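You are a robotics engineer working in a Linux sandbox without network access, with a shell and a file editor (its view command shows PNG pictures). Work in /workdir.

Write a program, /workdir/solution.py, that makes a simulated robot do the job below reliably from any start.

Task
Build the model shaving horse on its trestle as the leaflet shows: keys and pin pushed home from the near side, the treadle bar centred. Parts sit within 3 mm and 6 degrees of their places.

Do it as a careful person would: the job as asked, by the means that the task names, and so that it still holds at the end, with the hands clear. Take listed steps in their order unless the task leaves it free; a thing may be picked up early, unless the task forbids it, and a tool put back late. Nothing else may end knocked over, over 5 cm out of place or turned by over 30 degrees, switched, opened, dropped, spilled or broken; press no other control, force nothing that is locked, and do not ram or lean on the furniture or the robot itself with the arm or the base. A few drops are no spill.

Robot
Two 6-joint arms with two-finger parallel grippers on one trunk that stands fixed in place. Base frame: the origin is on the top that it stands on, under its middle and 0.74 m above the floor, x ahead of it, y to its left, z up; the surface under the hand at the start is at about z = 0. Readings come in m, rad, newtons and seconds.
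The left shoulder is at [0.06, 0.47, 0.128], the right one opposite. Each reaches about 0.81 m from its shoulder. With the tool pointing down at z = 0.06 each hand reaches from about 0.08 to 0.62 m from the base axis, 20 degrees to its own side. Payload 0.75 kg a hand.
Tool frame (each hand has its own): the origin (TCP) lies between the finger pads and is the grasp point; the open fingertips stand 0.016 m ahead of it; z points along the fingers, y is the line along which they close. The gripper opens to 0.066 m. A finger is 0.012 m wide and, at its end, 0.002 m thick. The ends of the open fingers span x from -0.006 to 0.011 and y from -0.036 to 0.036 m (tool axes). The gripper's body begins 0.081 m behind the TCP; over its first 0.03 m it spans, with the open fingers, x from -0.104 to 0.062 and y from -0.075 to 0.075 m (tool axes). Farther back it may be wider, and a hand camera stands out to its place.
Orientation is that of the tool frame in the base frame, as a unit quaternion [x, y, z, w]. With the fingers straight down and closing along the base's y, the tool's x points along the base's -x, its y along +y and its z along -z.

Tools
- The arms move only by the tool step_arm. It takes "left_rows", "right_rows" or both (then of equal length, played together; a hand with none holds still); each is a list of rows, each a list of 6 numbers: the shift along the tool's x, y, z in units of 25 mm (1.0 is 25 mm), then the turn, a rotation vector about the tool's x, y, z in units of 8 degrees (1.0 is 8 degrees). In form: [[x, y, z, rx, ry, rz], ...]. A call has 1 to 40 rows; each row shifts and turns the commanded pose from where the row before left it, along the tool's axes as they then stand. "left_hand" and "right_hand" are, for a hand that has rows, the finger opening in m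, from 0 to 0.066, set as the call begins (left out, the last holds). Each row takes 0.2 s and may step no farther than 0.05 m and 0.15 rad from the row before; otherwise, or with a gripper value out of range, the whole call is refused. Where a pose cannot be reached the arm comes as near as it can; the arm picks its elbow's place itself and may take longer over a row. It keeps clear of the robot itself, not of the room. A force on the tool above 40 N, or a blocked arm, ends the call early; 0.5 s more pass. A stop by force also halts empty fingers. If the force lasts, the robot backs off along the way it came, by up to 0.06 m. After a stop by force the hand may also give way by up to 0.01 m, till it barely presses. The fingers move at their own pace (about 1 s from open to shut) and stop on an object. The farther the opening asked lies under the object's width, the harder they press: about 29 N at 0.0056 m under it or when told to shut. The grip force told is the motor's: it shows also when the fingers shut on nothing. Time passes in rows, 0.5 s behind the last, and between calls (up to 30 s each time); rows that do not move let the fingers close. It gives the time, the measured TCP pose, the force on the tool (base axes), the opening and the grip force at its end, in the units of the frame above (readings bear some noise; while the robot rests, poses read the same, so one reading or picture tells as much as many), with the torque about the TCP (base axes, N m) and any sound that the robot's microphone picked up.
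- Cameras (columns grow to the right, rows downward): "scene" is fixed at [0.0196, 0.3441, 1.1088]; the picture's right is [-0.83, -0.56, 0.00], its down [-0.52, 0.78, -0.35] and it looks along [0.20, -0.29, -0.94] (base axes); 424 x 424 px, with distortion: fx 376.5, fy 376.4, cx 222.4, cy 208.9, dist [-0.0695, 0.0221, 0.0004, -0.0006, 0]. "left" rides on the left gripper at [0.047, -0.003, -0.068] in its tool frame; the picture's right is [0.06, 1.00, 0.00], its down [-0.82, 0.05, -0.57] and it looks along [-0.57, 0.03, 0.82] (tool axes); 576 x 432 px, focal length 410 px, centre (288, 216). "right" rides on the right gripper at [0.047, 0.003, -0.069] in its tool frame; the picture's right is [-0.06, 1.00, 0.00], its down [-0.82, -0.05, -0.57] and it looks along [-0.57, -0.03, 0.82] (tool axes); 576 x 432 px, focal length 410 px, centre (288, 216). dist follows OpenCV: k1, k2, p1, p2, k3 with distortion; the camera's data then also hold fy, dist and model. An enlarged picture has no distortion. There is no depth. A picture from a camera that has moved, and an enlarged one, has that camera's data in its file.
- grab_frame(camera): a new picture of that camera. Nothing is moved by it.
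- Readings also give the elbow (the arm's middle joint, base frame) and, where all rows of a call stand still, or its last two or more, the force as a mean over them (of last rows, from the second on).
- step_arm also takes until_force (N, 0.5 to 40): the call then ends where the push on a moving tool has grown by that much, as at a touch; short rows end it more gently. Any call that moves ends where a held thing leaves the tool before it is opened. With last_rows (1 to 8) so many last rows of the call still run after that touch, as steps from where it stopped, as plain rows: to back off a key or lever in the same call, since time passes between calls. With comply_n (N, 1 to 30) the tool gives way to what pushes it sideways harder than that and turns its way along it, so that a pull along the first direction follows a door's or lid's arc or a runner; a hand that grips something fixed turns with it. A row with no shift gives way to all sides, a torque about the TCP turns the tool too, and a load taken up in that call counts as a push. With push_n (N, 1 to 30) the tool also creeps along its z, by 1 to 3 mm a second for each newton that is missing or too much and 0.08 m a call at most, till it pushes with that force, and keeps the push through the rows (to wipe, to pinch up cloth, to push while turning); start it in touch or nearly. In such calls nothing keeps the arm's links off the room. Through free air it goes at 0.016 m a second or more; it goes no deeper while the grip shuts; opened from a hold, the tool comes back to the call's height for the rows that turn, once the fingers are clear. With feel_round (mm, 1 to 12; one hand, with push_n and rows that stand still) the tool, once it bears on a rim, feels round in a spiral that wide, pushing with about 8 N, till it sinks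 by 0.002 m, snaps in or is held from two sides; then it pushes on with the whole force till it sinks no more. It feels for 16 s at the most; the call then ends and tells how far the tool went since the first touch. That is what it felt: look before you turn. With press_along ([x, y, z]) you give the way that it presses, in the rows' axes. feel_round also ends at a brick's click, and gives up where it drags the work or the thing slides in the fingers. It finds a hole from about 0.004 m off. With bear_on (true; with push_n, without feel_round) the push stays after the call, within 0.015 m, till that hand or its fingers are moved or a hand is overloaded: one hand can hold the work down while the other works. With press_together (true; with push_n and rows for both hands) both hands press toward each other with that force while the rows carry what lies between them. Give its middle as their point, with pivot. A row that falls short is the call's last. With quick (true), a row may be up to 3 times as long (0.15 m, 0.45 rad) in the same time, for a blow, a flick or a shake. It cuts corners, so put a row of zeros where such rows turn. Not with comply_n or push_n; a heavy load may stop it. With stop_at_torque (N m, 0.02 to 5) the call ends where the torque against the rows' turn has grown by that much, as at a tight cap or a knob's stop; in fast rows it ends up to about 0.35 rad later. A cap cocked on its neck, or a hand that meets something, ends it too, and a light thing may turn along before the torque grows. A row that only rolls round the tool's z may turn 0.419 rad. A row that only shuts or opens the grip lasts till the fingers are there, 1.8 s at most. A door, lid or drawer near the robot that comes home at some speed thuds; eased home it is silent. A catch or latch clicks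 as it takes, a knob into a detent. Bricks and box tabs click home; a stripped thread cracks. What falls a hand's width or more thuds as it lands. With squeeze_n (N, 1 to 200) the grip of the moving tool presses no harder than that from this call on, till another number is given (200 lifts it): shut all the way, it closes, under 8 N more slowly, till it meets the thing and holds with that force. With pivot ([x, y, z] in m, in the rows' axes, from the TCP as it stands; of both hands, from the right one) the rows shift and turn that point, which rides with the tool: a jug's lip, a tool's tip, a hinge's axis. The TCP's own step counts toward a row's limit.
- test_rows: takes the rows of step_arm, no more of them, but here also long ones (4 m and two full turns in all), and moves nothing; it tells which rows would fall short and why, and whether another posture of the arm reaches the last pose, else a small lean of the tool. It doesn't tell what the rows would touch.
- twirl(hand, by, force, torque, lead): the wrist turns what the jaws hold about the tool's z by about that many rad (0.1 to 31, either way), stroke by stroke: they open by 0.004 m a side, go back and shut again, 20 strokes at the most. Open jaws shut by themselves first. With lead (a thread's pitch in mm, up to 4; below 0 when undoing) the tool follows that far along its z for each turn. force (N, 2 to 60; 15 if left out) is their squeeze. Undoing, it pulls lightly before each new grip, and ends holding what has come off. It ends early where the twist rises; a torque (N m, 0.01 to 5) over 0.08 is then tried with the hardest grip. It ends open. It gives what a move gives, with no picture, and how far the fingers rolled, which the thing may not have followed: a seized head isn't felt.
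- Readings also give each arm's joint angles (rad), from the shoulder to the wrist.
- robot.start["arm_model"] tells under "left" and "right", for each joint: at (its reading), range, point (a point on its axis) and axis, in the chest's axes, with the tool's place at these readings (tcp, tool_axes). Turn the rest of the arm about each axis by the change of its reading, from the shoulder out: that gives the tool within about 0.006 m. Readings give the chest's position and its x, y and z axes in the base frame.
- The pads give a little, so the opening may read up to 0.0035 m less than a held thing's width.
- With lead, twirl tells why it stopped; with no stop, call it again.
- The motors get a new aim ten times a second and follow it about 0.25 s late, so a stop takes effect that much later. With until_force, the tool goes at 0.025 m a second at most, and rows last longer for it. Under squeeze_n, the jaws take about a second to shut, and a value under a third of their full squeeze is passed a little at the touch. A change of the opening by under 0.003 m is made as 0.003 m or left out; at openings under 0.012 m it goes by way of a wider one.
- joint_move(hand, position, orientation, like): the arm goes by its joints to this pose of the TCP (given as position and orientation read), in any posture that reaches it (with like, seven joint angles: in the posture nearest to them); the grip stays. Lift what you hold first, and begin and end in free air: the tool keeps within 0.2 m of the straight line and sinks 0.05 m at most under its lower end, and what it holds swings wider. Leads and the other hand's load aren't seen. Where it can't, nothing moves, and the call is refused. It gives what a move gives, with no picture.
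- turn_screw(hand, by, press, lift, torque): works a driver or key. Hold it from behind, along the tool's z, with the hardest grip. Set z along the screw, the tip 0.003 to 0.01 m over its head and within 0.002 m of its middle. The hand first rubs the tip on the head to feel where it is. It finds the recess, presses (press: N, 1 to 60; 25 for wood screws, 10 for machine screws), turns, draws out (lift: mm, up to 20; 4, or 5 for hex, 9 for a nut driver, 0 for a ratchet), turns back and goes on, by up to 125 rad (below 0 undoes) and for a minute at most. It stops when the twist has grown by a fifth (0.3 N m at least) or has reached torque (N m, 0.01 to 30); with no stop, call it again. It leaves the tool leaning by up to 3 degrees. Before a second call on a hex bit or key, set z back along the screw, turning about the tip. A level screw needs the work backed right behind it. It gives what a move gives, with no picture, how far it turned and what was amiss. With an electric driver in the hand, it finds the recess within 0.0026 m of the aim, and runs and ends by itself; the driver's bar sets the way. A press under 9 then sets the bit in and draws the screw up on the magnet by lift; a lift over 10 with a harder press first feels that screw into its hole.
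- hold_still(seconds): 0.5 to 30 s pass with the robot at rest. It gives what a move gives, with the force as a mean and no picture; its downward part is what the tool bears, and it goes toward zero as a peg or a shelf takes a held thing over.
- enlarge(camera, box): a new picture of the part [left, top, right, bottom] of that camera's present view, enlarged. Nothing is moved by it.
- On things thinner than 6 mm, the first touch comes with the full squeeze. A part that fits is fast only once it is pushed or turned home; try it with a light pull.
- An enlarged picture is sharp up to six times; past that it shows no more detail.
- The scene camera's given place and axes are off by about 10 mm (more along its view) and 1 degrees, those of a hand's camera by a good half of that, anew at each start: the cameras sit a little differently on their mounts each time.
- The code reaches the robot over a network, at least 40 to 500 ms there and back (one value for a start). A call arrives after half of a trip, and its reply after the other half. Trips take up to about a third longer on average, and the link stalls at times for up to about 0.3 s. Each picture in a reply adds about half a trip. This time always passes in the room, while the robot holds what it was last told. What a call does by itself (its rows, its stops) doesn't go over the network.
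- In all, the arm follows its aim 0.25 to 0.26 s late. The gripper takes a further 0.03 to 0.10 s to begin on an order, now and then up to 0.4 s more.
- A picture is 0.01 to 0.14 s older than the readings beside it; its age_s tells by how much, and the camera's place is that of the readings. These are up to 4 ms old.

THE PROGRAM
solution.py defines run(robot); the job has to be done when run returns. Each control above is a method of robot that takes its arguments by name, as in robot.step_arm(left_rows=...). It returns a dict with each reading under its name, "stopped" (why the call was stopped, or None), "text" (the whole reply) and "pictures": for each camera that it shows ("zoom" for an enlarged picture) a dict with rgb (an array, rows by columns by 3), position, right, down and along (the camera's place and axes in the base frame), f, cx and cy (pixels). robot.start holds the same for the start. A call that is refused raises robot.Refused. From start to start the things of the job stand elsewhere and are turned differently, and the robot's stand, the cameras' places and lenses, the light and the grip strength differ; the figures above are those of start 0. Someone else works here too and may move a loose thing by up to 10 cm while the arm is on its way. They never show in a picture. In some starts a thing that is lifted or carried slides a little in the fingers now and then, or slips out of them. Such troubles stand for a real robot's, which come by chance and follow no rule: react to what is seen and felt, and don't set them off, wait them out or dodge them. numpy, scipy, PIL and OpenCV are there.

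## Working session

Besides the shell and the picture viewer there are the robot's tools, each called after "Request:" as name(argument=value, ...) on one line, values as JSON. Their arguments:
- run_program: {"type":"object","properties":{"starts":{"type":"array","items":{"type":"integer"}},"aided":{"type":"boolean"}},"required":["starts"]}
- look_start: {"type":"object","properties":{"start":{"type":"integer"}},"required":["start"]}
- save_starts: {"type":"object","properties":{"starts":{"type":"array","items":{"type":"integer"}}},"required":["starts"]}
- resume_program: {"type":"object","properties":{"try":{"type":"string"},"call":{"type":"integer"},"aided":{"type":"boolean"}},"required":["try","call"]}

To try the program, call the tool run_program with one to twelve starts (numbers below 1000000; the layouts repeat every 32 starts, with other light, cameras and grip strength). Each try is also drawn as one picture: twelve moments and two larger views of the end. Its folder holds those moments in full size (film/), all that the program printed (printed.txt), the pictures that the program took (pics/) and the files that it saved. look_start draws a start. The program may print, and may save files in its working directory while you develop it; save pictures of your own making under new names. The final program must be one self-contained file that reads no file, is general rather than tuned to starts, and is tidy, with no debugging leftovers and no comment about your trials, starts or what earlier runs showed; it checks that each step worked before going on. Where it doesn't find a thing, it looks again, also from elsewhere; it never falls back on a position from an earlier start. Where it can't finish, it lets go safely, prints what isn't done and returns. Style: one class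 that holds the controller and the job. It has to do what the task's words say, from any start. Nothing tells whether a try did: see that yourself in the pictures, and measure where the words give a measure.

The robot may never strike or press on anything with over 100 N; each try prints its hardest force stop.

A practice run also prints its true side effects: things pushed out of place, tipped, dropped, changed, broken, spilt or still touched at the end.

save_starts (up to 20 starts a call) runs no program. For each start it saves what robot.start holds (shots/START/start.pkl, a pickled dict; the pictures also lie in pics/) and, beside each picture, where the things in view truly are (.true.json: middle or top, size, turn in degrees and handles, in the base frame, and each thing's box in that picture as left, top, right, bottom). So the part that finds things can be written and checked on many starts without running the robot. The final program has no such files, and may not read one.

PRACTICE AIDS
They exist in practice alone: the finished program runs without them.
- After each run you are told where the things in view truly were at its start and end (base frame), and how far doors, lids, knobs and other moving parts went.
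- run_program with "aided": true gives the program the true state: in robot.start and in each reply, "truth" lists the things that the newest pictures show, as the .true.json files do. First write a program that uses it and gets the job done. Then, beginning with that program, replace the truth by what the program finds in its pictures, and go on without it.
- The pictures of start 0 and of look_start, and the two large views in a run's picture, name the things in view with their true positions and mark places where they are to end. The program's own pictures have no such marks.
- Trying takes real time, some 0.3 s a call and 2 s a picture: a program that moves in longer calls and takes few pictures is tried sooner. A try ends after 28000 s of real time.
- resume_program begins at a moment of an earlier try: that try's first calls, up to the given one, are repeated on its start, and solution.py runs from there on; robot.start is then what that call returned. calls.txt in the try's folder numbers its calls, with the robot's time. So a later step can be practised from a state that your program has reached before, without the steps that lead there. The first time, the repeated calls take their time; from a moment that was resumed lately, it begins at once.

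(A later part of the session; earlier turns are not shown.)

View /tmp/m.png

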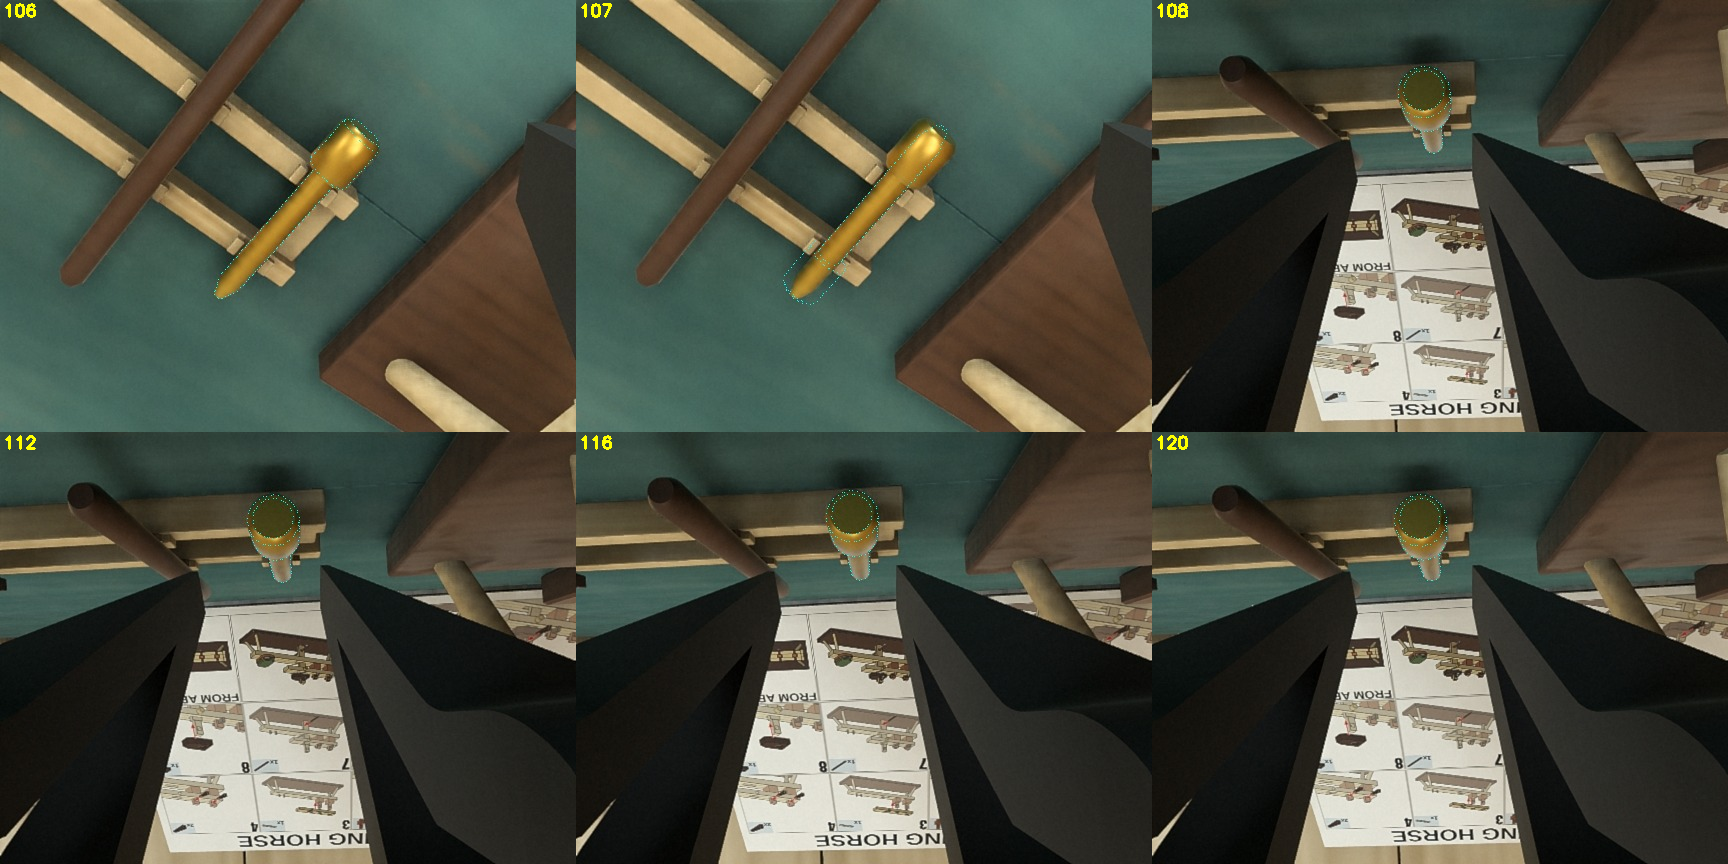

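```bash
cd /workdir && cat src/j_work.py
```

```text
    # ------------------------------------------------------------ handling parts

    def holds(self, arm):
        """Whether a hand still has its part; if not, the part may stick in its hole, or else is lost."""
        thing = arm.load
        if thing and arm.gap < 0.4 * arm.width:
            arm.load, thing.frame = None, self.tool(arm) @ arm.grip
            thing.state = 'started' if thing.depth < np.inf else 'lost'
            self.set_fingers(arm, opening_for(arm.width))
            if thing.state == 'started':
                self.withdraw(arm)
                self.check(thing, None)
        return bool(arm.load)

    def sight(self, arm, thing):
        """Measure a part against the hand that comes for it; tells whether it is where it was."""
        view, before = self.look(arm), thing.frame
        if thing.state == 'started' and self.measure(thing, [view]):
            return True
        result = self.locate(thing, view, thing.frame)
        if result.there:
            thing.frame = result.frames[0]
            self.adopt(result.view)
        return result.there and gap_between(before, thing.frame)[0] < 12 * MM

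    def reach_for(self, arm, thing, anchor, tool, opening):
        """Bring open fingers round a part, to a pose in the frame of an anchor; tells whether they are there."""
        self.park(self.other(arm))
        arm.retreat = thing.kind.retreat
        if opening < arm.gap - 5 * MM:
            self.set_fingers(arm, opening)
        before = joints_for(arm.chain, anchor.frame @ tool @ arm.retreat)
        if not (self.travel(arm, before, opening) and self.sight(arm, thing)):
            return False
        way = (anchor.frame @ tool)[:3, 2]
        if (self.settle(arm, anchor.frame @ tool @ at(z=-25), way, 1.8 * MM)
                and self.glide(arm, anchor.frame @ tool @ at(z=-5))
                and (self.sight(arm, thing) or thing.state == 'started')
                and self.settle(arm, anchor.frame @ tool, way, tries=2)):
            return True
        self.withdraw(arm)
        return False

    def pick(self, arm, thing, grip):
        """Take a part with a grip, and lift it if it is loose; tells whether it is then in the hand."""
        tool, arm.width, arm.planned = grip.tools[0], grip.widths[0], grip.tools[0]
        if not self.reach_for(arm, thing, thing, tool, opening_for(arm.width)):
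            return False
        if not (self.squeeze(arm) and -5 * MM < arm.gap - arm.width < 1.8 * MM):
            arm.troubles.append(arm.joints)
            self.set_fingers(arm, opening_for(arm.width))
            self.withdraw(arm)
            return False
        arm.grip = inverse(self.tool(arm)) @ thing.frame
        arm.grip = shifted(arm.grip, -place(arm.grip, tool[:3, 3])[1] * Y)
        arm.load, arm.grip_share, loose, thing.state = thing, 0.7, thing.state == 'loose', 'held'
        for _ in range(2):
            if loose:
                self.glide(arm, shifted(self.tool(arm), LIFT))
            if not self.holds(arm):
                return False
            arm.grip = self.fit_grip(arm, self.look(arm))[0]
            if not loose or (self.tool(arm) @ arm.grip - thing.frame)[2, 3] > 0.65 * LIFT[2]:
                break
        return True

    def drag(self, thing):
        """Draw a flat part out of a tight spot with shut fingers pressed on its top; tells whether that was tried."""
        flat = len(thing.kind.same) < 3 and place(thing.frame, thing.kind.model.corners)[:, 2].max() < 35 * MM
        plan = flat and self.plan_drag(thing)
        if not (plan and np.isfinite(plan.cost)):
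            return False
        if self.reach_for(plan.arm, thing, thing, plan.tool @ at(z=-3), 0.0):
            for tool in shifted(thing.frame @ plan.tool, np.outer([0, 1], plan.shift)):
                softness = np.clip(60 * length((tool - plan.arm.drawn.base)[:2, 3]) ** 2, 4, 10)
                if not self.glide(plan.arm, shifted(tool, -(softness + 2 * min(thing.drags, 2)) * MM * Z), 3 * MM):
                    break
            self.withdraw(plan.arm)
            thing.failures, thing.drags = thing.failures // 2, thing.drags + 1
        thing.state = 'lost'
        return True

    def withdraw(self, arm):
        self.relax(arm)
        self.glide(arm, self.tool(arm) @ arm.retreat)

    def release(self, arm, state):
        """Let go of a part that is borne by something, and draw the hand back."""
        self.relax(arm)
        arm.load.frame, arm.load.state = self.tool(arm) @ arm.grip, state
        arm.load = None
        self.set_fingers(arm, opening_for(arm.width))
        self.withdraw(arm)

    def put_down(self, arm, legs=()):
        """Lay a held part on the table, if possible where one of the legs can take it, and at worst as it hangs."""
        thing, grips = arm.load, grips_on(arm.load.kind.name)
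        held = (arm, grip_set([inverse(arm.grip)], [arm.width], [0.0]))
        hanging = pose(rotation=hand_axes(0)) @ arm.grip
        hanging = shifted(hanging, -Z * min(place(hanging, thing.kind.model.corners)[:, 2].min(), -FINGER_TIP))
        self.park(self.other(arm))
        for height, ways in [*[(each * MM, ()) for each in (0, 0, 4, 8, 15)], *[(2 * MM, [(hanging, hanging)])] * 3]:
            spots = self.free_spots(thing, height, ways)
            for choices in ([[leg] for leg in legs], [[(each, grips)] for each in self.arms], [[]]):
                results = [self.best_spot(thing, spots, [held, *more]) for more in choices]
                cost, spot, _ = min([(np.inf, None, None), *results], key=lambda result: result[0])
                if np.isfinite(cost):
                    break
            above = None if spot is None else joints_for(arm.chain, shifted(spot[0], LIFT) @ inverse(arm.grip))
            if above is not None and self.travel(arm, above) and self.holds(arm):
                arm.grip = self.fit_grip(arm, self.look(arm))[0]
                self.settle(arm, shifted(spot[0], 10 * MM * Z) @ inverse(arm.grip), -Z, 2.5 * MM)
                self.glide(arm, shifted(spot[0], -4 * MM * Z) @ inverse(arm.grip), 3 * MM)
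                if self.holds(arm):
                    self.release(arm, 'lost' if ways or toppled(spot) else 'loose')
                    thing.frame = shifted(spot[1], (thing.frame - spot[0])[:3, 3] * [1, 1, 0])
            if not self.holds(arm):
                return

    # ------------------------------------------------------------ fitting parts

    def on_way(self, stroke, depth, rise=1.0):
        """The pose that a stroke's part should have at a depth."""
        step = stroke.step
        rise = rise * step.rise * np.interp(depth - step.gate, [-step.gate, 0, HOVER, 3 * HOVER], [0, 1, 1, 2]) * Z
        return shifted(self.homes(step)[stroke.home], self.way_out(step, stroke.side) * depth + rise)

    def depth_of(self, stroke, frame):
        tip = stroke.step.kind.tip
        return (place(frame, tip) - place(self.on_way(stroke, 0), tip)) @ self.way_out(stroke.step, stroke.side)

    def progress(self, thing):
        """A part's depth, how far its tip is off its way, in the trestle's axes, and by which angle it is askew."""
        depth, tip = self.depth_of(thing.stroke, thing.frame), thing.kind.tip
        wanted = self.on_way(thing.stroke, depth)
        off = (place(thing.frame, tip) - place(wanted, tip)) @ self.trestle.frame[:3, :3]
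        return depth, off, gap_between(thing.frame, wanted)[1]

    def swing(self, thing):
        """How far a treadle bar that the lever bears is swung toward the seat, where friction can keep it."""
        lever = self.parts[thing.stroke.step.on].frame
        return lever[2, 0] * TREADLE_ARM if thing.kind is BAR and thing.depth < thing.stroke.step.borne else 0.0

    def well_held(self, arm, anew=False):
        """Whether a part that may have slid in the fingers can still make its stroke, if anew to any home pose."""
        thing, stroke, tool = arm.load, arm.load.stroke, inverse(arm.grip)
        if thing.depth < stroke.step.gate or np.all(np.less(gap_between(tool, arm.planned), (3 * MM, 4 * DEG))):
            return True
        grips = grip_set([tool], [arm.width], [0.0])
        costs = self.stroke(arm, thing, stroke.step, stroke.side, None, stroke.end, grips=grips).table[:, 0]
        stroke.home = costs.argmin() if anew else stroke.home
        return costs[stroke.home] < np.inf and pinched(thing.kind, grips.tools, grips.widths / 2, 4.5 * MM)[0]

    def line_up(self, arm):
        """Bring the free arm to its post, and the held part before its hole; gives that post, or None."""
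        thing, stroke, step = arm.load, arm.load.stroke, arm.load.stroke.step
        focus = place(self.homes(step)[0], thing.kind.tip) + self.way_out(step, stroke.side) * step.watched
        if thing.depth == np.inf:
            first = [shifted(self.on_way(stroke, step.gate + STANDOFF), HEADROOM),
                     self.on_way(stroke, step.gate + HOVER)]
            if not (self.park(arm) or self.holds(arm)):
                return None
        else:
            first = [self.on_way(stroke, thing.depth)] * 2
        post = self.look_on(arm, thing, focus, np.array([*first, self.on_way(stroke, stroke.end)]))
        ready = post and (thing.depth < np.inf or self.travel(arm, joints_for(arm.chain, first[0] @ inverse(arm.grip))))
        return post if ready else None

    def insert(self, arm, post):
        """Work the held part to its stroke's end, measuring it after each move; tells whether it got there."""
        thing, stroke, step = arm.load, arm.load.stroke, arm.load.stroke.step
        way = -self.way_out(step, stroke.side)
        probe, stride, beyond = np.multiply((5, 9, 1.5) if step.level else (7, 15, 4), MM)
        seated = stroke.end == 0 and thing.kind is not BAR and thing.kind is not KEY
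        within = 3 * MM if stroke.end or thing.kind is KEY else min(0.7 * step.home, 2 * MM)
        tolerance, stalls, start, goal, stand = 1.0, 0, np.inf, np.inf, self.trestle.frame

        def tool_for(depth):
            return shifted(self.on_way(stroke, depth), -self.swing(thing) * stand[:3, 0]) @ inverse(arm.grip)

        for _ in range(50):
            twice = goal == np.inf and start > step.gate - 3 * MM
            if stalls > 7 or not (self.holds(arm) and self.measure_load(arm, post, twice)):
                return False
            depth, off, askew = self.progress(thing)
            there = (goal < 0 and depth < within) if seated else abs(depth - stroke.end) < within
            if there and (stroke.end or self.swing(thing) < 0.8 * PLUMB):
                return True
            if gap_between(stand, self.trestle.frame)[0] > 12 * MM or not self.well_held(arm):
                return False
            goal = max(goal, stroke.end)
            stalled = goal < np.inf and depth > goal + 0.6 * np.clip(start - goal, 0, 8 * MM)
            thing.depth, stalls, start, goal = depth, stalls + stalled, depth, np.inf
            deepest = -beyond * (1 + stalls / 3) if seated else stroke.end + 1 * MM * (thing.kind is KEY)
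            outside = depth > step.gate - (3 if stalled else 2) * MM
            astray = length([*off / step.catch, askew / (3 * DEG)]) > tolerance
            if stalled and stalls % 2:
                goal = max(depth - probe, deepest)
                going = self.wiggle(arm, tool_for(goal), way, (2 + stalls / 3) * MM)
            elif outside and (stalled or depth > step.gate + 2 * HOVER or astray):
                tolerance += 0.15
                going = depth < step.gate + 3 * HOVER or self.glide(arm, tool_for(depth))
                if going and abs(depth - step.gate - HOVER) > HOVER:
                    going = self.approach(arm, tool_for(step.gate + 3 * HOVER), way, not stalled)
                going = going and self.settle(arm, tool_for(step.gate + HOVER), way, 0.9 * MM)
            elif outside:
                tolerance, goal = 0.8, step.gate - probe
                going = self.glide(arm, shifted(self.tool(arm), way * (depth - goal)), 3 * MM)
            elif stalled or depth < stroke.end:
                going = self.glide(arm, tool_for(max(depth + 4 * MM * stalled, stroke.end + 1 * MM)), 3 * MM)
            else:
                goal = max(depth - stride * np.clip(2 - length(off) / HOVER, 0.35, 1), deepest)
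                going = self.glide(arm, tool_for(goal), 3 * MM)
            stalls += 2 * (not going)
        return False

    def back_out(self, arm):
        """Draw the held part out of its hole and well clear of it."""
        step, depth = arm.load.stroke.step, arm.load.depth
        out = self.way_out(step, arm.load.stroke.side)
        at_gate = shifted(self.tool(arm), out * (step.gate - depth))
        if depth < step.gate + HOVER:
            self.glide(arm, shifted(at_gate, out * 3 * HOVER))
        self.clear_off(arm, at_gate[:3, 3] + out * (STANDOFF + HOVER) + HEADROOM)

    def carry_out(self, arm):
        """Insert the held part, let it go and measure it; if it will not go in, lay it down again."""
        thing, stroke, step = arm.load, arm.load.stroke, arm.load.stroke.step
        for _ in range(2):
            if not self.well_held(arm, True):
                break
            post = self.line_up(arm)
            arrived = post is not None and self.insert(arm, post)
            if not self.holds(arm):
                return
            thing.frame, thing.failures = self.tool(arm) @ arm.grip, thing.failures + (not arrived)
            thing.depth, off, _ = self.progress(thing)
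            if arrived or (length(off) < 20 * MM and thing.depth < step.borne):
                self.release(arm, 'started')
                self.check(thing, self.both_views(arm, place(thing.frame, thing.kind.tip)), thing.kind is not KEY)
                return
            arm.troubles.append(arm.joints)
            if (post or length(off) < 20 * MM) and thing.depth < step.gate + STANDOFF:
                self.back_out(arm)
            thing.depth = np.inf
        self.put_down(arm, self.finishing_legs(thing, self.first_strokes(thing, step)))

    def pinch(self, key):
        """Press a key home with one finger on its head and one behind its tenon; tells whether there is room to."""
        tenon = self.parts[key.stroke.step.on]
        middle, aside = pose((0, -10 * MM, key.stroke.step.seat[2, 3] + 5.6 * MM)), max(key.depth - 10 * MM, 0)
        tools = [middle @ turned(Y, lean) @ pose(rotation=hand_axes(heading)) @ pose(-FINGER_TIP * Z)
                 for lean in np.arange(-24, 25, 4) for heading in (0, np.pi)]
        grips = grip_set(tools, [WIDE_OPEN] * len(tools), np.zeros(len(tools)))
        costs = np.array([self.grip_costs(arm, key, grips, tenon.frame[None], np.zeros(3))[0] for arm in self.arms])
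        hand, best = np.unravel_index(self.cheapest(costs.ravel(), key), costs.shape)
        if not np.isfinite(costs.min()):
            return False
        arm = self.arms[hand]
        if self.reach_for(arm, key, tenon, pose(-aside * Y) @ tools[best], WIDE_OPEN):
            if aside:
                self.glide(arm, tenon.frame @ tools[best], 3 * MM)
            self.set_fingers(arm, PINCH_GAP - min(key.pinches, 3) * MM)
            key.depth, key.pinches = np.clip(arm.gap - PINCH_GAP - 1 * MM, 0, key.depth), key.pinches + 1
            self.set_fingers(arm, arm.gap + 20 * MM)
            self.withdraw(arm)
            self.check(key, [self.look(arm)])
        key.failures += key.state != 'built'
        key.pinches *= key.state != 'built'
        return True

    def check(self, part, views, finished=True):
        """See how a part that was let go sits, and count it as built if it is in its place."""
        if not ((views and self.measure(part, views)) or self.examine(part)):
            part.state = 'lost'
            return
        step, (depth, off, askew) = part.stroke.step, self.progress(part)
        aligned = length(off) < 1.8 * MM + 2 * step.play[0] and askew < 5 * DEG + step.play[4]
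        if finished and aligned and abs(depth) < step.home and self.swing(part) < PLUMB:
            part.state = 'built'

    # ------------------------------------------------------------ the job

    def advance(self, number):
        """Make one attempt at a step: take a part, and put it in or lay it down better."""
        step, thing = LEAFLET_STEPS[number - 1], self.parts[number]
        if thing and thing.state == 'started':
            if thing.kind is KEY and thing.depth < 21 * MM and self.pinch(thing):
                return
            plan = self.plan_onward(thing, step)
        else:
            parts = [thing for thing in self.things if thing.kind is step.kind and thing.state in ('loose', 'lost')]
            for thing in parts:
                if thing.state == 'lost':
                    self.search(thing)
            known = ([thing for thing in parts if thing.frame is not None]
                     or [thing for thing in parts[:1] if self.search(thing)])
            if not known:
                return
            strokes = self.first_strokes(known[0], step)
            if not any(np.isfinite(each.costs).any() for each in strokes):
                known[0].failures += 1
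                return
            thing = known[0]
            if len(known) > 1:
                thing = min(known, key=lambda each: self.plan(each, strokes).cost + 3 * each.failures)
            self.parts[number], thing.depth = thing, np.inf
            if not self.inspect(thing):
                thing.state = 'lost'
                return
            plan = self.plan(thing, strokes)
            if plan.cost > 30 - 4.5 * thing.failures and self.drag(thing):
                return
        if not (np.isfinite(plan.cost) and self.pick(plan.arm, thing, plan.grip)):
            thing.failures += 1
            if thing.state == 'started':
                self.check(thing, None)
            elif thing.state == 'loose':
                thing.state = 'lost'
        elif plan.stroke:
            thing.stroke = plan.stroke
            self.carry_out(plan.arm)
        else:
            self.put_down(plan.arm, self.finishing_legs(thing, strokes))
            thing.relays += 1
            thing.failures += thing.relays > 2

    def missing(self):
        """The numbers of the steps whose parts are not in place."""
        return [number for number, part in enumerate(self.parts) if not (part and part.state == 'built')]

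    def review(self, *kinds):
        """Measure again the built parts of some kinds, which later work may have shaken loose."""
        for part in self.built:
            if any(part.kind is kind for kind in kinds):
                part.state = 'started'
                self.check(part, None)

    def build(self):
        """Work at the first step that is not done, till the whole stands a review or the attempts are used up."""
        attempts, reviews = np.zeros(len(self.parts)), 0
        while self.missing() and attempts.max() < 20 and not any(arm.load for arm in self.arms):
            number, troubles = self.missing()[0], sum(thing.failures for thing in self.things)
            attempts[number] += 1
            self.advance(number)
            if sum(thing.failures for thing in self.things) > troubles:
                self.find_trestle()
                if any(thing.kind is BRIDGE and thing.state in ('loose', 'lost') for thing in self.things):
                    self.review(RISER)
            if not self.missing() and reviews < 4:
                self.review(KEY, PIN, BAR, PAD)
                reviews += 1

    def run(self):
        """Build the model, clear the hands and report."""
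        try:
            if self.explore():
                self.build()
        except (self.robot.Refused, ValueError) as error:
            print(f'The work was cut short: {error}')
        for arm in self.arms:
            if arm.load:
                self.put_down(arm)
            self.park(arm)
        missing = [LEAFLET_STEPS[number - 1].kind.name for number in self.missing()]
        print('Not in place: ' + ', '.join(missing) + '.' if missing else 'The shaving horse is built.')


def run(robot):
    HorseBuilder(robot).run()
```

```bash
cd /workdir && cat src/h_plan.py; grep -n "def agreement" -A16 src/*.py; grep -n "def evidence" -A22 src/*.py
```

```text
    # ------------------------------------------------------------ choosing grips

    @staticmethod
    def ease(arm, tools, fitting=False):
        """The postures for stacks of tool poses, and for each stack a cost.

        That is endless out of reach, and high near joint limits and where the arm has had trouble before.
        """
        postures = joints_for(arm.chain, tools)
        room = np.minimum(joint_room(postures), 5 * (np.nan_to_num(wrist_radius(postures)) - 0.11)).min(0)
        smooth = np.abs(postures - postures[0]).max((0, -1)) < 0.9
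        stretch = np.maximum(0.95 - postures[..., 2].min(0), 0)
        costs = 0.045 / (np.abs(room) + 0.005) + 1.2 * (1 + tools[0, ..., 2, 2]) + (12 if fitting else 3) * stretch ** 2
        for trouble in arm.troubles:
            costs += 1.5 * np.exp(-np.sum((postures[0] - trouble) ** 2, -1) / 0.3 ** 2)
        return postures, np.where((room > 0.012) & smooth, costs, np.inf)

    def grip_costs(self, arm, thing, grips, frames, lead, fitting=False):
        """For each pose of a part and each grip, the cost of taking or leaving it there and carrying it by a lead."""
        tools, boxes = frames[:, None] @ grips.tools, self.obstacles([thing], fitting)
        table, chosen = np.full(tools.shape[:2], np.inf), tools[..., 2, 2] < 0.3
        chosen[chosen] = np.all(box_distances(boxes, place(tools[chosen], HAND_BALLS[[0, 6, 8, 10], :3])) > 0.018, -1)
        tools, widths = tools[chosen], np.broadcast_to(grips.widths, chosen.shape)[chosen]
        stages = np.stack([tools, tools @ thing.kind.retreat, shifted(tools, lead), shifted(tools, lead / 2)])
        postures, costs = self.ease(arm, stages, fitting)
        checks = ((0, False), (1, False), (0, True), (2, True), (3, True))
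        for width, (stage, shut) in itertools.product(np.unique(widths), checks):
            balls = np.r_[HAND_BALLS, finger_balls(width if shut else opening_for(width))]
            which = np.isfinite(costs) & (widths == width)
            rooms = free_room(arm.chain, postures[stage][which], balls, boxes)
            body_room, finger_room = rooms[:, :BODY_BALLS].min(1), rooms[:, BODY_BALLS:].min(1)
            room = np.minimum(body_room + 1.5 * MM * (min(thing.failures, 4) - 1), finger_room)
            costs[which] += (np.where(room > 0.5 * MM, 0.8 * MM / (np.abs(room) + 0.5 * MM), np.inf)
                             + np.maximum(8 * MM - body_room, 0) / (1.8 * MM))
        table[chosen] = costs + np.maximum(3 * MM - place(tools, FINGER_TIP * Z[None])[:, 0, 2], 0) / (2.5 * MM)
        return table

    def way_out(self, step, side):
        return -side * self.parts[step.on].frame[:3, :3] @ step.way

    def homes(self, step):
        """The poses in which a step's part is in its place."""
        return self.parts[step.on].frame @ step.seat @ step.kind.same

    def stroke(self, arm, thing, step, side, start, end, taking=0.0, grips=None):
        """A move of a part from one depth, or from outside, to another; with each grip's cost and best home pose."""
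        grips, out = grips or grips_on(thing.kind.name), self.way_out(step, side)
        frames = shifted(self.homes(step), out * end)
        lead = out * (step.gate + STANDOFF - end) + HEADROOM if start is None else out * (start - end)
        costs = self.grip_costs(arm, thing, grips, frames, lead, True) + grips.costs + taking
        if start is None and step.level:
            mouths = pose(place(frames, thing.kind.tip[None]) + out * (step.watched - step.gate))
            mouths = (inverse(frames[:, None] @ grips.tools @ arm.mount) @ mouths)[..., :3, 3]
            costs += 2 * (np.abs(mouths[..., 1]) > 0.46 * mouths[..., 2])
        return Record(arm=arm, step=step, side=side, end=end, table=costs, costs=costs.min(0), homes=costs.argmin(0))

    def first_strokes(self, thing, step):
        """The strokes that bring a part from outside either home, or to a pause from which it can be got home."""
        strokes = []
        for side in (1, -1) if step.kind is BAR else (1,):
            strokes += [self.stroke(arm, thing, step, side, None, 0.0) for arm in self.arms]
            for end in step.ends[1:] if step.kind is KEY else step.ends[1:][-1:]:
                rest = 220 * end if step.kind is KEY else min(
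                    self.stroke(arm, thing, step, side, step.ends[1], 0.0).costs.min() for arm in self.arms)
                strokes += [self.stroke(arm, thing, step, side, None, end, rest + 1) for arm in self.arms]
        return strokes

    def plan_onward(self, thing, step):
        """The plan to take a part that is partway in as far as one grip can."""
        strokes, grips, side = [], grips_on(thing.kind.name), thing.stroke.side
        frames = thing.frame @ inverse(step.kind.same[thing.stroke.home]) @ step.kind.same
        taking = {arm.name: self.grip_costs(arm, thing, grips, frames, np.zeros(3)) / 2 for arm in self.arms}
        for end in step.ends[(step.ends < thing.depth - 4 * MM) | (step.ends == 0)]:
            strokes += [self.stroke(arm, thing, step, side, thing.depth, end, taking[arm.name]) for arm in self.arms]
            if min(each.costs.min() for each in strokes) < 5:
                break
        stroke = min(strokes, key=lambda each: each.costs.min() + 100 * each.end)
        best = self.cheapest(stroke.costs, thing)
        thing.frame, thing.stroke = frames[stroke.homes[best]], changed(stroke, home=stroke.homes[best])
        return Record(cost=stroke.costs[best], arm=stroke.arm, grip=some_grips(grips, [best]), stroke=thing.stroke)

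    def cheapest(self, costs, thing):
        """The number of a low cost, chosen the more at random the more often the part has given trouble."""
        return np.argmin(costs + thing.failures * self.random.uniform(0, 0.5, len(costs)))

    def free_spots(self, thing, height=0.0, ways=()):
        """Some pairs of poses with room all round: of a part as it is let go at a height, and as it then rests."""
        kind, balls, count = thing.kind, thing.kind.balls, 12000
        usual = [(frame, frame) for rest in kind.rests for frame in look_alikes(kind, rest)] + kind.falls
        ways = ways or np.concatenate([np.array(usual) @ same for same in kind.same])
        x, y, yaw = self.random.uniform((0.06, -0.5, -np.pi), (0.58, 0.5, np.pi), (count, 3)).T
        spots = pose(np.c_[x, y, np.zeros(count)], spin(Z, yaw))[:, None] @ self.random.choice(ways, count)
        spots[:, 0, 2, 3] += height
        room = box_distances(self.obstacles([thing])[1:], place(spots, balls[:, :3])) - balls[:, 3]
        return spots[room.min((1, 2)) > 12 * MM]

    def best_spot(self, thing, spots, legs):
        """The cost, poses and first grip of the spot that is cheapest for the legs.

        A leg is an arm and its grips: the first leaves a part at the spot, and the second, if any, takes it again.
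        """
        legs = [(arm, short_list(grips, spots[:400, stage])) for stage, (arm, grips) in enumerate(legs)]
        rough = 4 * toppled(spots)
        for stage, (arm, grips) in enumerate(legs):
            tools = spots[:, stage, None] @ grips.tools
            costs, clear = np.full(tools.shape[:2], np.inf), over_table(tools)
            costs[clear] = self.ease(arm, tools[clear][None])[1]
            rough = rough + (costs + grips.costs).min(1, initial=np.inf)
            spots, rough = spots[np.isfinite(rough)], rough[np.isfinite(rough)]
        if not len(spots):
            return np.inf, None, None
        spots = spots[np.argsort(rough + self.random.uniform(0, 0.8, len(rough)))[:150]]
        tables = [self.grip_costs(arm, thing, grips, spots[:, stage], LIFT) + grips.costs
                  for stage, (arm, grips) in enumerate(legs)]
        totals = sum(table.min(1) for table in tables) + 4 * toppled(spots)
        best = totals.argmin()
        return totals[best], spots[best], some_grips(legs[0][1], [tables[0][best].argmin()])

    def finishing_legs(self, thing, strokes):
        """Each arm with its grips, costed by the cheapest of its strokes."""
        grips = grips_on(thing.kind.name)
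        return [(arm, changed(grips, costs=np.min([each.costs for each in strokes if each.arm is arm], 0)))
                for arm in self.arms]

    def plan(self, thing, strokes):
        """The arm and grip to take a loose part with, and its stroke if it need not be laid down and taken anew."""
        grips = grips_on(thing.kind.name)
        taking = {arm.name: self.grip_costs(arm, thing, grips, thing.frame[None], LIFT)[0] for arm in self.arms}
        stroke = min(strokes, key=lambda each: (taking[each.arm.name] + each.costs).min())
        unavoidable = max(min(each.costs.min() for each in strokes) - 4, 0)
        costs = taking[stroke.arm.name] + stroke.costs - unavoidable
        best = self.cheapest(costs, thing)
        plans = [Record(cost=costs[best], arm=stroke.arm, grip=some_grips(grips, [best]),
                        stroke=changed(stroke, home=stroke.homes[best]))]
        if plans[0].cost > 8 - 2.5 * thing.failures:
            spots = self.free_spots(thing)
            for arm, leg in itertools.product(self.arms, self.finishing_legs(thing, strokes)):
                first_leg = (arm, changed(grips, costs=taking[arm.name] + grips.costs))
                cost, _, grip = self.best_spot(thing, spots, [first_leg, leg])
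                plans.append(Record(cost=cost + 2 - unavoidable, arm=arm, grip=grip, stroke=None))
        for askew, arm in itertools.product((False, True), self.arms):
            if min(each.cost for each in plans) > 22:
                grips = grips_on(thing.kind.name, askew)
                costs = self.grip_costs(arm, thing, grips, thing.frame[None], LIFT)[0] + grips.costs
                best = self.cheapest(costs, thing)
                plans.append(Record(cost=costs[best] + 16, arm=arm, grip=some_grips(grips, [best]), stroke=None))
        return min(plans, key=lambda each: each.cost)

    def plan_drag(self, thing):
        """The cost, arm, tool pose on the part and shift with which to draw a flat part to where it can be taken."""
        model, balls, grips, count = thing.kind.model, thing.kind.balls, grips_on(thing.kind.name), 2500
        middle, floor = place(thing.frame, model.middle), place(thing.frame, model.corners)[:, 2].min()

        def tops(spots, margin):
            ring = spin(Z, np.arange(0, 360, 45) * DEG) @ X * margin
            return np.min([thickness(model, thing.frame, middle + Z, spots + aside) for aside in ring], 0)

        points = middle * [1, 1, 0] + self.random.uniform(-0.7, 0.7, (20 * count, 3)) * [model.radius, model.radius, 0]
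        points = self.random.choice(points[tops(points, 2.5 * MM) > 5 * MM], count)
        rims = sum(tops(points, margin * MM) < 5 * MM for margin in (5, 8, 11))
        heading, pitch, twist = self.random.uniform((0, 0, 0), (360, 48, 360), (count, 3)).T * DEG
        axes = hand_axes(heading, pitch) @ spin(Z, twist)
        toes = FINGER_TIP * axes[:, :, 2] - 5 * MM * np.clip(axes[:, 2:, 0] / 0.15, -1, 1) * axes[:, :, 0]
        tools = pose(points + np.outer(tops(points, 2.5 * MM) + floor, Z) - toes, axes)
        costs = 30 * length((points - middle)[:, :2], axis=1) + rims * (1 + 2 * np.abs(axes[:, 2, 0]))
        presses = grip_set(inverse(thing.frame) @ tools, np.zeros(count), costs)
        shifts = np.concatenate([spin(Z, np.arange(0, 360, 20) * DEG) @ X * far for far in (0.05, 0.09, 0.14)])
        swept = place(thing.frame, balls[:, :3]) + np.linspace(0, 1, 7)[:, None, None, None] * shifts[:, None]
        room = (box_distances(self.obstacles([thing])[1:], swept) - balls[:, 3]).min(2)
        shifts = shifts[room.min(0) > np.minimum(room[0], 10 * MM) - 1 * MM]
        frames, plans = shifted(thing.frame, np.r_[np.zeros((1, 3)), shifts]), []
        taking = np.min([self.grip_costs(arm, thing, grips, frames, LIFT) + grips.costs for arm in self.arms], (0, 2))
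        for arm in self.arms:
            costs = self.grip_costs(arm, thing, presses, frames, LIFT)
            costs = costs + costs[0] + presses.costs + taking[:, None]
            costs[0] = np.inf
            end, best = np.unravel_index(self.cheapest(costs.ravel(), thing), costs.shape)
            plans.append(Record(cost=costs[end, best], arm=arm, tool=presses.tools[best],
                                shift=(frames[end] - frames[0])[:3, 3]))
        return min(plans, key=lambda each: each.cost)
src/c_vision2.py:126:def agreement(views_and_signs, model, frame):
src/c_vision2.py-127-    """How far the colours in some views bear out a model at a pose, from -1 to 1."""
src/c_vision2.py-128-    score, area = 0.0, 0.0
src/c_vision2.py-129-    for view, sign in views_and_signs:
src/c_vision2.py-130-        drawn = sketch(view, model, frame)
src/c_vision2.py-131-        ring = grown(drawn, 7) & ~grown(drawn, 3)
src/c_vision2.py-132-        for stuff in model.stuffs:
src/c_vision2.py-133-            inside = sign[stuff][drawn == 1 + list(STUFFS).index(stuff)].sum(0)
src/c_vision2.py-134-            score += inside[0] - inside[1] - 0.7 * sign[stuff][ring, 0].sum()
src/c_vision2.py-135-            area += inside.sum()
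src/c_vision2.py-136-    return score / (area + 60)
src/c_vision2.py-137-
src/c_vision2.py-138-
src/c_vision2.py-139-def breed(gain, tries, spreads, random):
src/c_vision2.py-140-    """The values of most gain, bred from some tries with ever less scatter."""
src/c_vision2.py-141-    for scatter in 0.6 ** np.arange(7):
src/c_vision2.py-142-        best = np.array(sorted(tries, key=gain)[-5:])
src/c_vision2.py:59:def evidence(view, model, solids, limits):
src/c_vision2.py-60-    """For the table and each stuff of a model, where a view shows it and where another.
src/c_vision2.py-61-
src/c_vision2.py-62-    Left out is what solids cover or lies off limits; shadows and sheens speak against nothing.
src/c_vision2.py-63-    """
src/c_vision2.py-64-    ground = ground_points(view)[..., :2]
src/c_vision2.py-65-    covered = np.any((ground < limits[0]) | (ground > limits[1]), -1)
src/c_vision2.py-66-    for other, frame in [*solids, *view.blockers]:
src/c_vision2.py-67-        covered |= sketch(view, other, frame) > 0
src/c_vision2.py-68-    free, shares = np.float32(~grown(covered, 3)), stuff_shares(view, view.arm.table)
src/c_vision2.py-69-    known = sum(share for stuff, share in shares.items() if stuff in model.stuffs or stuff not in ('dark', 'paper'))
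src/c_vision2.py-70-    return {stuff: cv2.merge([shares[stuff] * free, (known - shares[stuff]) * free])
src/c_vision2.py-71-            for stuff in {*model.stuffs, 'table'}}
src/c_vision2.py-72-
src/c_vision2.py-73-
src/c_vision2.py-74-def patches_of(view, signs, kind):
src/c_vision2.py-75-    """The middles of the patches in a view that could be part of a thing of some kind."""
src/c_vision2.py-76-    _, _, stats, middles = cv2.connectedComponentsWithStats(np.uint8(signs[kind.stuff][..., 0] > 0.5))
src/c_vision2.py-77-    points = point_at(view, middles[1:], 0.012)
src/c_vision2.py-78-    areas = stats[1:, cv2.CC_STAT_AREA] * (project(view, points)[1] / view.focal) ** 2
src/c_vision2.py-79-    whole = np.prod(np.sort(np.ptp(kind.model.corners, axis=0))[1:])
src/c_vision2.py-80-    return points[(areas > 0.06 * whole) & (areas < 3 * whole)]
src/c_vision2.py-81-
```

```bash
cd /workdir && sed -n 1,175p src/b_models.py; ls runs | tail -30; ls runs/052_start376
```

```text
# ---------------------------------------------------------------- the kit

KEY_HOLE = (8.6, 12)
TREADLE_ARM, PLUMB = 103 * MM, 2.4 * MM


@functools.lru_cache(16)
def fingers(gap, wider=0.0):
    """Both fingers at an opening, in the tool frame, with the middle of their ends on its z."""
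    half = gap / MM / 2
    return solid(*[loft([(-45, rectangle(40.6 + wider, 19.5, -0.9, side * (half + 12.8))),
                         (16, rectangle(10 + wider, 1.4, 0, side * (half + 0.7)))], 'dark') for side in (-1, 1)])


def tenon(low, high, key_height, stuff):
    """A tenon with a bevelled top and the hole for its key."""
    shaft = rectangle(17.9, 14)
    return (loft([(low, shaft), (high - 2, shaft), (high, rectangle(14.2, 12.6))], stuff),
            bore(rectangle(*KEY_HOLE, 0, key_height), -7, 7, 0.9))


def slot(span, x, low, high):
    """A slot for the lever, with ends that are bevelled at the top."""
    shaft = rectangle(span, 14.4, x)
    return loft([(low, shaft), (high - 2, shaft), (high, rectangle(span + 4, 14.4, x))])


def set_down(model, turn):
    """The pose of a turned model with its middle over the origin and its lowest point at z = 0."""
    return shifted(turn, -np.r_[place(turn, model.middle)[:2], place(turn, model.corners)[:, 2].min()])


def toppling(model, slant, rest):
    """The poses of a model as it is let go at a slant just over the table, and when it has tipped over its low edge."""
    slant, rest = set_down(model, slant), set_down(model, rest)
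    foot = model.corners[place(slant, model.corners)[:, 2].argmin()]
    return shifted(slant, 4 * MM * Z), shifted(rest, (place(slant, foot) - place(rest, foot)) * [1, 1, 0])


def kind(name, *pieces, lies=(), lands=(), topples=(), same=(), alike=(), mark=None, tip=(0, 0, 0), grips=(),
         retreat=40, holds=(), floors=(), **options):
    """A kind of thing.

    lies, lands: turns that lay it down in the ways it can rest, and in the ways it might also end up after a fall
    topples: pairs of turns, a slant at which to let it go and the way it will then rest
    same, alike: turns that leave it unchanged, and turns that nearly do
    mark: a point, and an axis to view it along, that tells the alike ones apart
    tip: the point that meets its hole or peg
    grips: point, closing axis, width and cost of each place to take it
    retreat: from how far back a hand comes for it
    holds, floors: the names of the things that may rest on or in it, and at which heights
    """
    model = solid(*pieces, **options)
    rests, odd_rests = ([set_down(model, turn) for turn in turns] for turns in (lies or [np.eye(4)], lands))
    return Record(name=name, model=model, stuff=pieces[0].stuff, rests=rests, odd_rests=odd_rests,
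                  falls=[toppling(model, *turns) for turns in topples], same=np.array([np.eye(4), *same]),
                  alike=np.array([np.eye(4), *alike]), mark=mark, tip=np.multiply(tip, MM), grips=grips, holds=holds,
                  floors=np.multiply(floors, MM), retreat=at(z=-retreat),
                  balls=covering_balls(model) if grips else None)


UPRIGHT, HALF_TURN = np.eye(4), turned(Z, 180)
ROLLS = turned(Y, np.arange(15, 360, 15))
ON_A_SIDE = [turned(Y, 90), turned(X, 90)]
KEY_SLOPE = turned(X, -5)

TRESTLE = kind(
    'trestle', prism(rectangle(409, 129.5), 1, 16.7, 'walnut'),
    *[loft([(16.7, circle(11.6, a * 184.7, b * 44.7)), (85.5, circle(14.2, a * 161.3, b * 17.2))], 'maple')
      for a in (-1, 1) for b in (-1, 1)],
    prism(rectangle(376, 48.2, -2.6), 85.5, 106.8, 'maple'),
    *[prism(rectangle(span, 14.5, x), 85.5, 106.8) for x, span in ((-155, 18.6), (-95, 18.6), (-27.8, 42))],
    *[prism(circle(7.7, x), 106.8, 128.2, 'walnut', (0, 1.4)) for x in (116, 144)], alike=[HALF_TURN], spacing=1.0 * MM)
LEAFLET = kind('leaflet', loft([(0, rectangle(420, 193)), (265, rectangle(420, 3, 0, 56))], 'paper'),
               spacing=2.0 * MM, steps=20)
BLOCK = kind('slotted block', prism(rectangle(180, 70), 0, 24, 'walnut', (0, 1.5)),
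             *[prism(rectangle(span, 15.5, x), 8, 24) for x, span in ((-60, 19.5), (0, 19.5), (60, 27.5))],
             alike=[HALF_TURN], holds=['lever'], floors=[8], spacing=1.0 * MM)
PIN_REST = kind('pin rest', *[prism(rectangle(200, 8, 0, y), 0, 12, 'maple') for y in (-16, 16)],
                *[prism(rectangle(8, 24, x), 0, 8, 'maple') for x in (-94, 94)],
                holds=['pin', 'treadle bar', 'key'], floors=[11, 0], spacing=1.0 * MM)
RISER = kind(
    'riser', prism(rectangle(17.9, 14.1), 0, 16, 'cherry'), prism(rectangle(29.9, 41.9), 16, 45.6, 'cherry'),
    *tenon(45.6, 90, 71.4, 'cherry'), lies=[UPRIGHT, *ON_A_SIDE], alike=[HALF_TURN], mark=((0, 0, 71.4), Y),
    grips=[((0, 0, 78), Y, 14, 0), ((0, 0, 78), X, 18, 0), ((0, 0, 35), X, 30, 0.1), ((0, 0, 35), Y, 42, 0.1)])
BRIDGE = kind(
    'bridge', prism(cut_corners(rectangle(220, 43.6), 1.4), 0.5, 19.7, 'maple'),
    *[prism(rectangle(18.5, 14.4, x), 0.5, 19.7) for x in (-85, -25)], slot(31, 35, 0.5, 19.7),
    bore(circle(8.4, 35, 10), -21.8, -7.2, 1.4), bore(circle(8.4, 35, 10), 7.2, 21.8),
    lies=[UPRIGHT, turned(X, 90)], alike=[HALF_TURN], tip=(-55, 0, 0),
    grips=[((-45, 0, 10), Y, 44, 0), ((-20, 0, 10), Y, 44, 0.8), ((0, 0, 10), Y, 44, 1.5)])
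LEVER = kind(
    'lever', loft([(0, rectangle(15.5, 14)), (4, rectangle(25.3, 14)), (149, rectangle(25.3, 14))], 'maple'),
    *tenon(149, 195, 176.3, 'maple'), bore(circle(8.4, 0, 128), -7, 7, 1.4), bore(circle(9.3, 0, 25.2), -7, 7, 1.4),
    lies=[UPRIGHT, *ON_A_SIDE], alike=[HALF_TURN], mark=((0, 0, 176.3), Y),
    grips=[((0, 0, 172), Y, 14, 0), ((0, 0, 172), X, 18, 0.2)])
HEAD = kind(
    'head', prism(np.array([(33, 14), (17, 24), (-33, 24), (-33, -24), (17, -24), (33, -14)]), 0, 22, 'walnut', (2, 2)),
    prism(rectangle(18.6, 14.4, -13.2), 0, 22), alike=[HALF_TURN], tip=(-13, 0, 0), grips=[((-4, 0, 11), Y, 48, 0)])
SEAT = kind('seat', prism(superellipse(58, 92), 0, 14, 'cherry', (2, 2)),
            *[prism(circle(8.4, x), 0, 14) for x in (-14, 14)], same=[HALF_TURN], grips=[((0, 0, 7), X, 58, 0)])
PAD = kind('pad', prism(superellipse(54, 84), 0, 15, 'leather', (3.5, 3.5)),
           *[prism(circle(8.4, x), 0, 9, None, (1.4, 0)) for x in (-14, 14)],
           topples=[(slant, UPRIGHT) for slant in turned(X, [-72, -66, -60, 60, 66, 72])],
           same=[HALF_TURN], alike=[at(z=15) @ turned(Y, 180)], grips=[((0, 0, 7.5), X, 54, 0)])
KEY = kind('key', loft([(-28, rectangle(7.9, 14.6)), (28, rectangle(7.9, 4.8))], 'walnut', 'y'),
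           lies=[KEY_SLOPE, turned(Y, 90)], lands=[turned(X, 90)], same=[turned(Y, 180)], alike=[HALF_TURN],
           topples=[turned(X, [55, -5]), *[turned(Y, [slant, np.sign(slant) * 90]) for slant in (-50, -46, 46, 50)]],
           mark=((0, 0, 0), X), tip=(0, 28, 0),
           grips=[((0, -22, 0), X, 8, 0), ((0, -14, 0), X, 8, 0.5), ((0, -26, 0), X, 8, 2), ((0, -20, 0), Z, 13, 0.8)])
PIN = kind('pin', prism(circle(14), -36.5, -19.5, 'brass', (1.6, 0), 'y'),
           loft([(-19.5, circle(7.9)), (30.2, circle(7.9)), (36.5, circle(3.4))], 'brass', 'y'),
           lands=[turned(X, 90)], topples=[turned(X, [55, 0])], same=ROLLS, alike=[HALF_TURN], tip=(0, 36, 0),
           grips=[((0, -30, 0), X, 14, 0), ((0, -8, 0), X, 8, 0.5)])
BAR = kind('treadle bar', prism(circle(8.9), -60, 60, 'walnut', (1.5, 1.5), 'y'),
           same=[*ROLLS, HALF_TURN, *(HALF_TURN @ ROLLS)], grips=[((0, y, 0), X, 9, 0) for y in (-54, -20, 20, 54)],
           retreat=26)
KIT = (TRESTLE, LEAFLET, BRIDGE, BLOCK, PIN_REST, LEVER, SEAT, HEAD, PAD, RISER, RISER, BAR, PIN, KEY, KEY, KEY)
SLENDER = [each.name for each in (BLOCK, PIN_REST, BAR, PIN, KEY)]


def look_alikes(kind, frame):
    """A resting thing's pose and, if there is one, another in which it would look nearly the same."""
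    frames = frame @ kind.alike
    if kind is KEY:
        frames[1] = frames[1] @ turned(X, -10 * round(frame[2, 2]))
    return frames


def step(kind, on, seat, way, gate, borne, watched, home, catch, rise=0.0, pauses=(),
         play=(0.4, 0.3, 0.3, 0.4, 0.4, 0.4), pivot=None):
    """A step of the leaflet: a part goes to its seat on an earlier step's part (0 is the trestle), along a way.

    Depths are distances from the seat. The part meets its hole at the gate, stays up by itself from the depth borne
    on, is looked at where its tip is at the depth watched, is in its place from the depth home on, and may be taken
    anew at the pauses. It enters higher by the rise, is caught by the bevels if its tip is no farther off than the
    catch, along x and across that, and sits with a play, in mm and degrees, about its middle or a pivot.
    """
    return Record(kind=kind, on=on, seat=seat, way=way, level=way[2] == 0, gate=gate * MM, borne=borne * MM,
                  watched=watched * MM, home=home * MM, catch=np.repeat(catch, [1, 2]) * MM, rise=rise * MM,
                  ends=np.multiply([0, *pauses], MM), play=np.multiply(play, np.repeat([MM, DEG], 3)),
                  pivot=pose(kind.model.middle) if pivot is None else pivot)


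def key_step(on, height, rise):
    return step(KEY, on, at(0, 1, height) @ KEY_SLOPE, Y, 36, 16, 36, 1.8, (1, 2.2), rise, (9, 15),
                play=(0.4, 1.5, 0.5, 1, 2, 1.5))


# Till the first key holds its tail down, the bridge hangs forward and tilts the risers with it.
LEAFLET_STEPS = (
    *[step(RISER, 0, at(x, 0, 90.8), -Z, 16, 8, 25, 2.8, (1.2, 1.2), play=(0.7, 0.3, 0.4, 0.4, 1.2, 0.5))
      for x in (-155, -95)],
    step(BRIDGE, 0, at(-70, 0, 136.4), -Z, 44.2, 34, 25, 7, (2, 1.2), play=(1.2, 0.4, 0.7, 0.6, 1.8, 0.4)),
    key_step(1, 70.3, 5),
    key_step(2, 70.3, 3.5),
    step(LEVER, 0, at(-34.6, 0, 18.2), -Z, 138, 120, 114, 2.8, (2.8, 1.1), play=(1.2, 0.3, 0.7, 0.3, 2.5, 0.6),
         pivot=at(z=128)),
    step(PIN, 3, at(35, -3.6, 10), Y, 54.7, 30, 55, 2, (1.8, 1.8), pauses=(12, 26), play=(0.3, 1, 0.3, 0.5, 0, 0.5)),
    step(BAR, 6, at(0, 0, 25.2), Y, 67, 46, 7, 1.8, (1.4, 1.4), pauses=(10, 20, 31, 41),
         play=(0.3, 1.5, 0.4, 2, 0, 2)),
    step(HEAD, 6, at(13.2, 0, 149), -Z, 46, 36, 30, 2.8, (2, 1.1), play=(0.4, 0.3, 0.4, 0.7, 1, 1)),
    key_step(6, 175.3, 3.5),
    step(SEAT, 0, at(130, 0, 106.8), -Z, 21.5, 14, 15, 2.2, (1.4, 1.4)),
    step(PAD, 0, at(130, 0, 120.8), -Z, 7.5, 4, 8, 2.2, (1.4, 1.4)))
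050_start337449
050_start487129
050_start586717
050_start645910
050_start675852
050_start740007
050_start890899
050_start978929
051_start323
051_start324
051_start331
051_start334
051_start336
051_start338
051_start341
051_start344
051_start346
051_start348
051_start350
051_start351
052_start352
052_start353
052_start354
052_start367
052_start370
052_start376
052_start378
052_start381
052_start383
052_start408
calls.txt
film
film.png
log.txt
mouth148.pkl
mouth230.pkl
mouth598.pkl
moves.pkl
ov
pics
printed.txt
solution.py
start.pkl
state1002.pkl
state1022.pkl
state1042.pkl
state1062.pkl
state1082.pkl
state1102.pkl
state1122.pkl
state1142.pkl
state1162.pkl
state1182.pkl
state1202.pkl
state1222.pkl
state142.pkl
state222.pkl
state285.pkl
state348.pkl
state381.pkl
state454.pkl
state471.pkl
state502.pkl
state575.pkl
state592.pkl
state677.pkl
state744.pkl
state788.pkl
state871.pkl
state918.pkl
state986.pkl
truth1002.pkl
truth1022.pkl
truth1042.pkl
truth1062.pkl
truth1082.pkl
truth1102.pkl
truth1122.pkl
truth1142.pkl
truth1162.pkl
truth1182.pkl
truth1202.pkl
truth1222.pkl
truth142.pkl
truth222.pkl
truth285.pkl
truth348.pkl
truth381.pkl
truth454.pkl
truth471.pkl
truth502.pkl
truth575.pkl
truth592.pkl
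truth677.pkl
truth744.pkl
truth788.pkl
truth871.pkl
truth918.pkl
truth986.pkl
views.pkl
```

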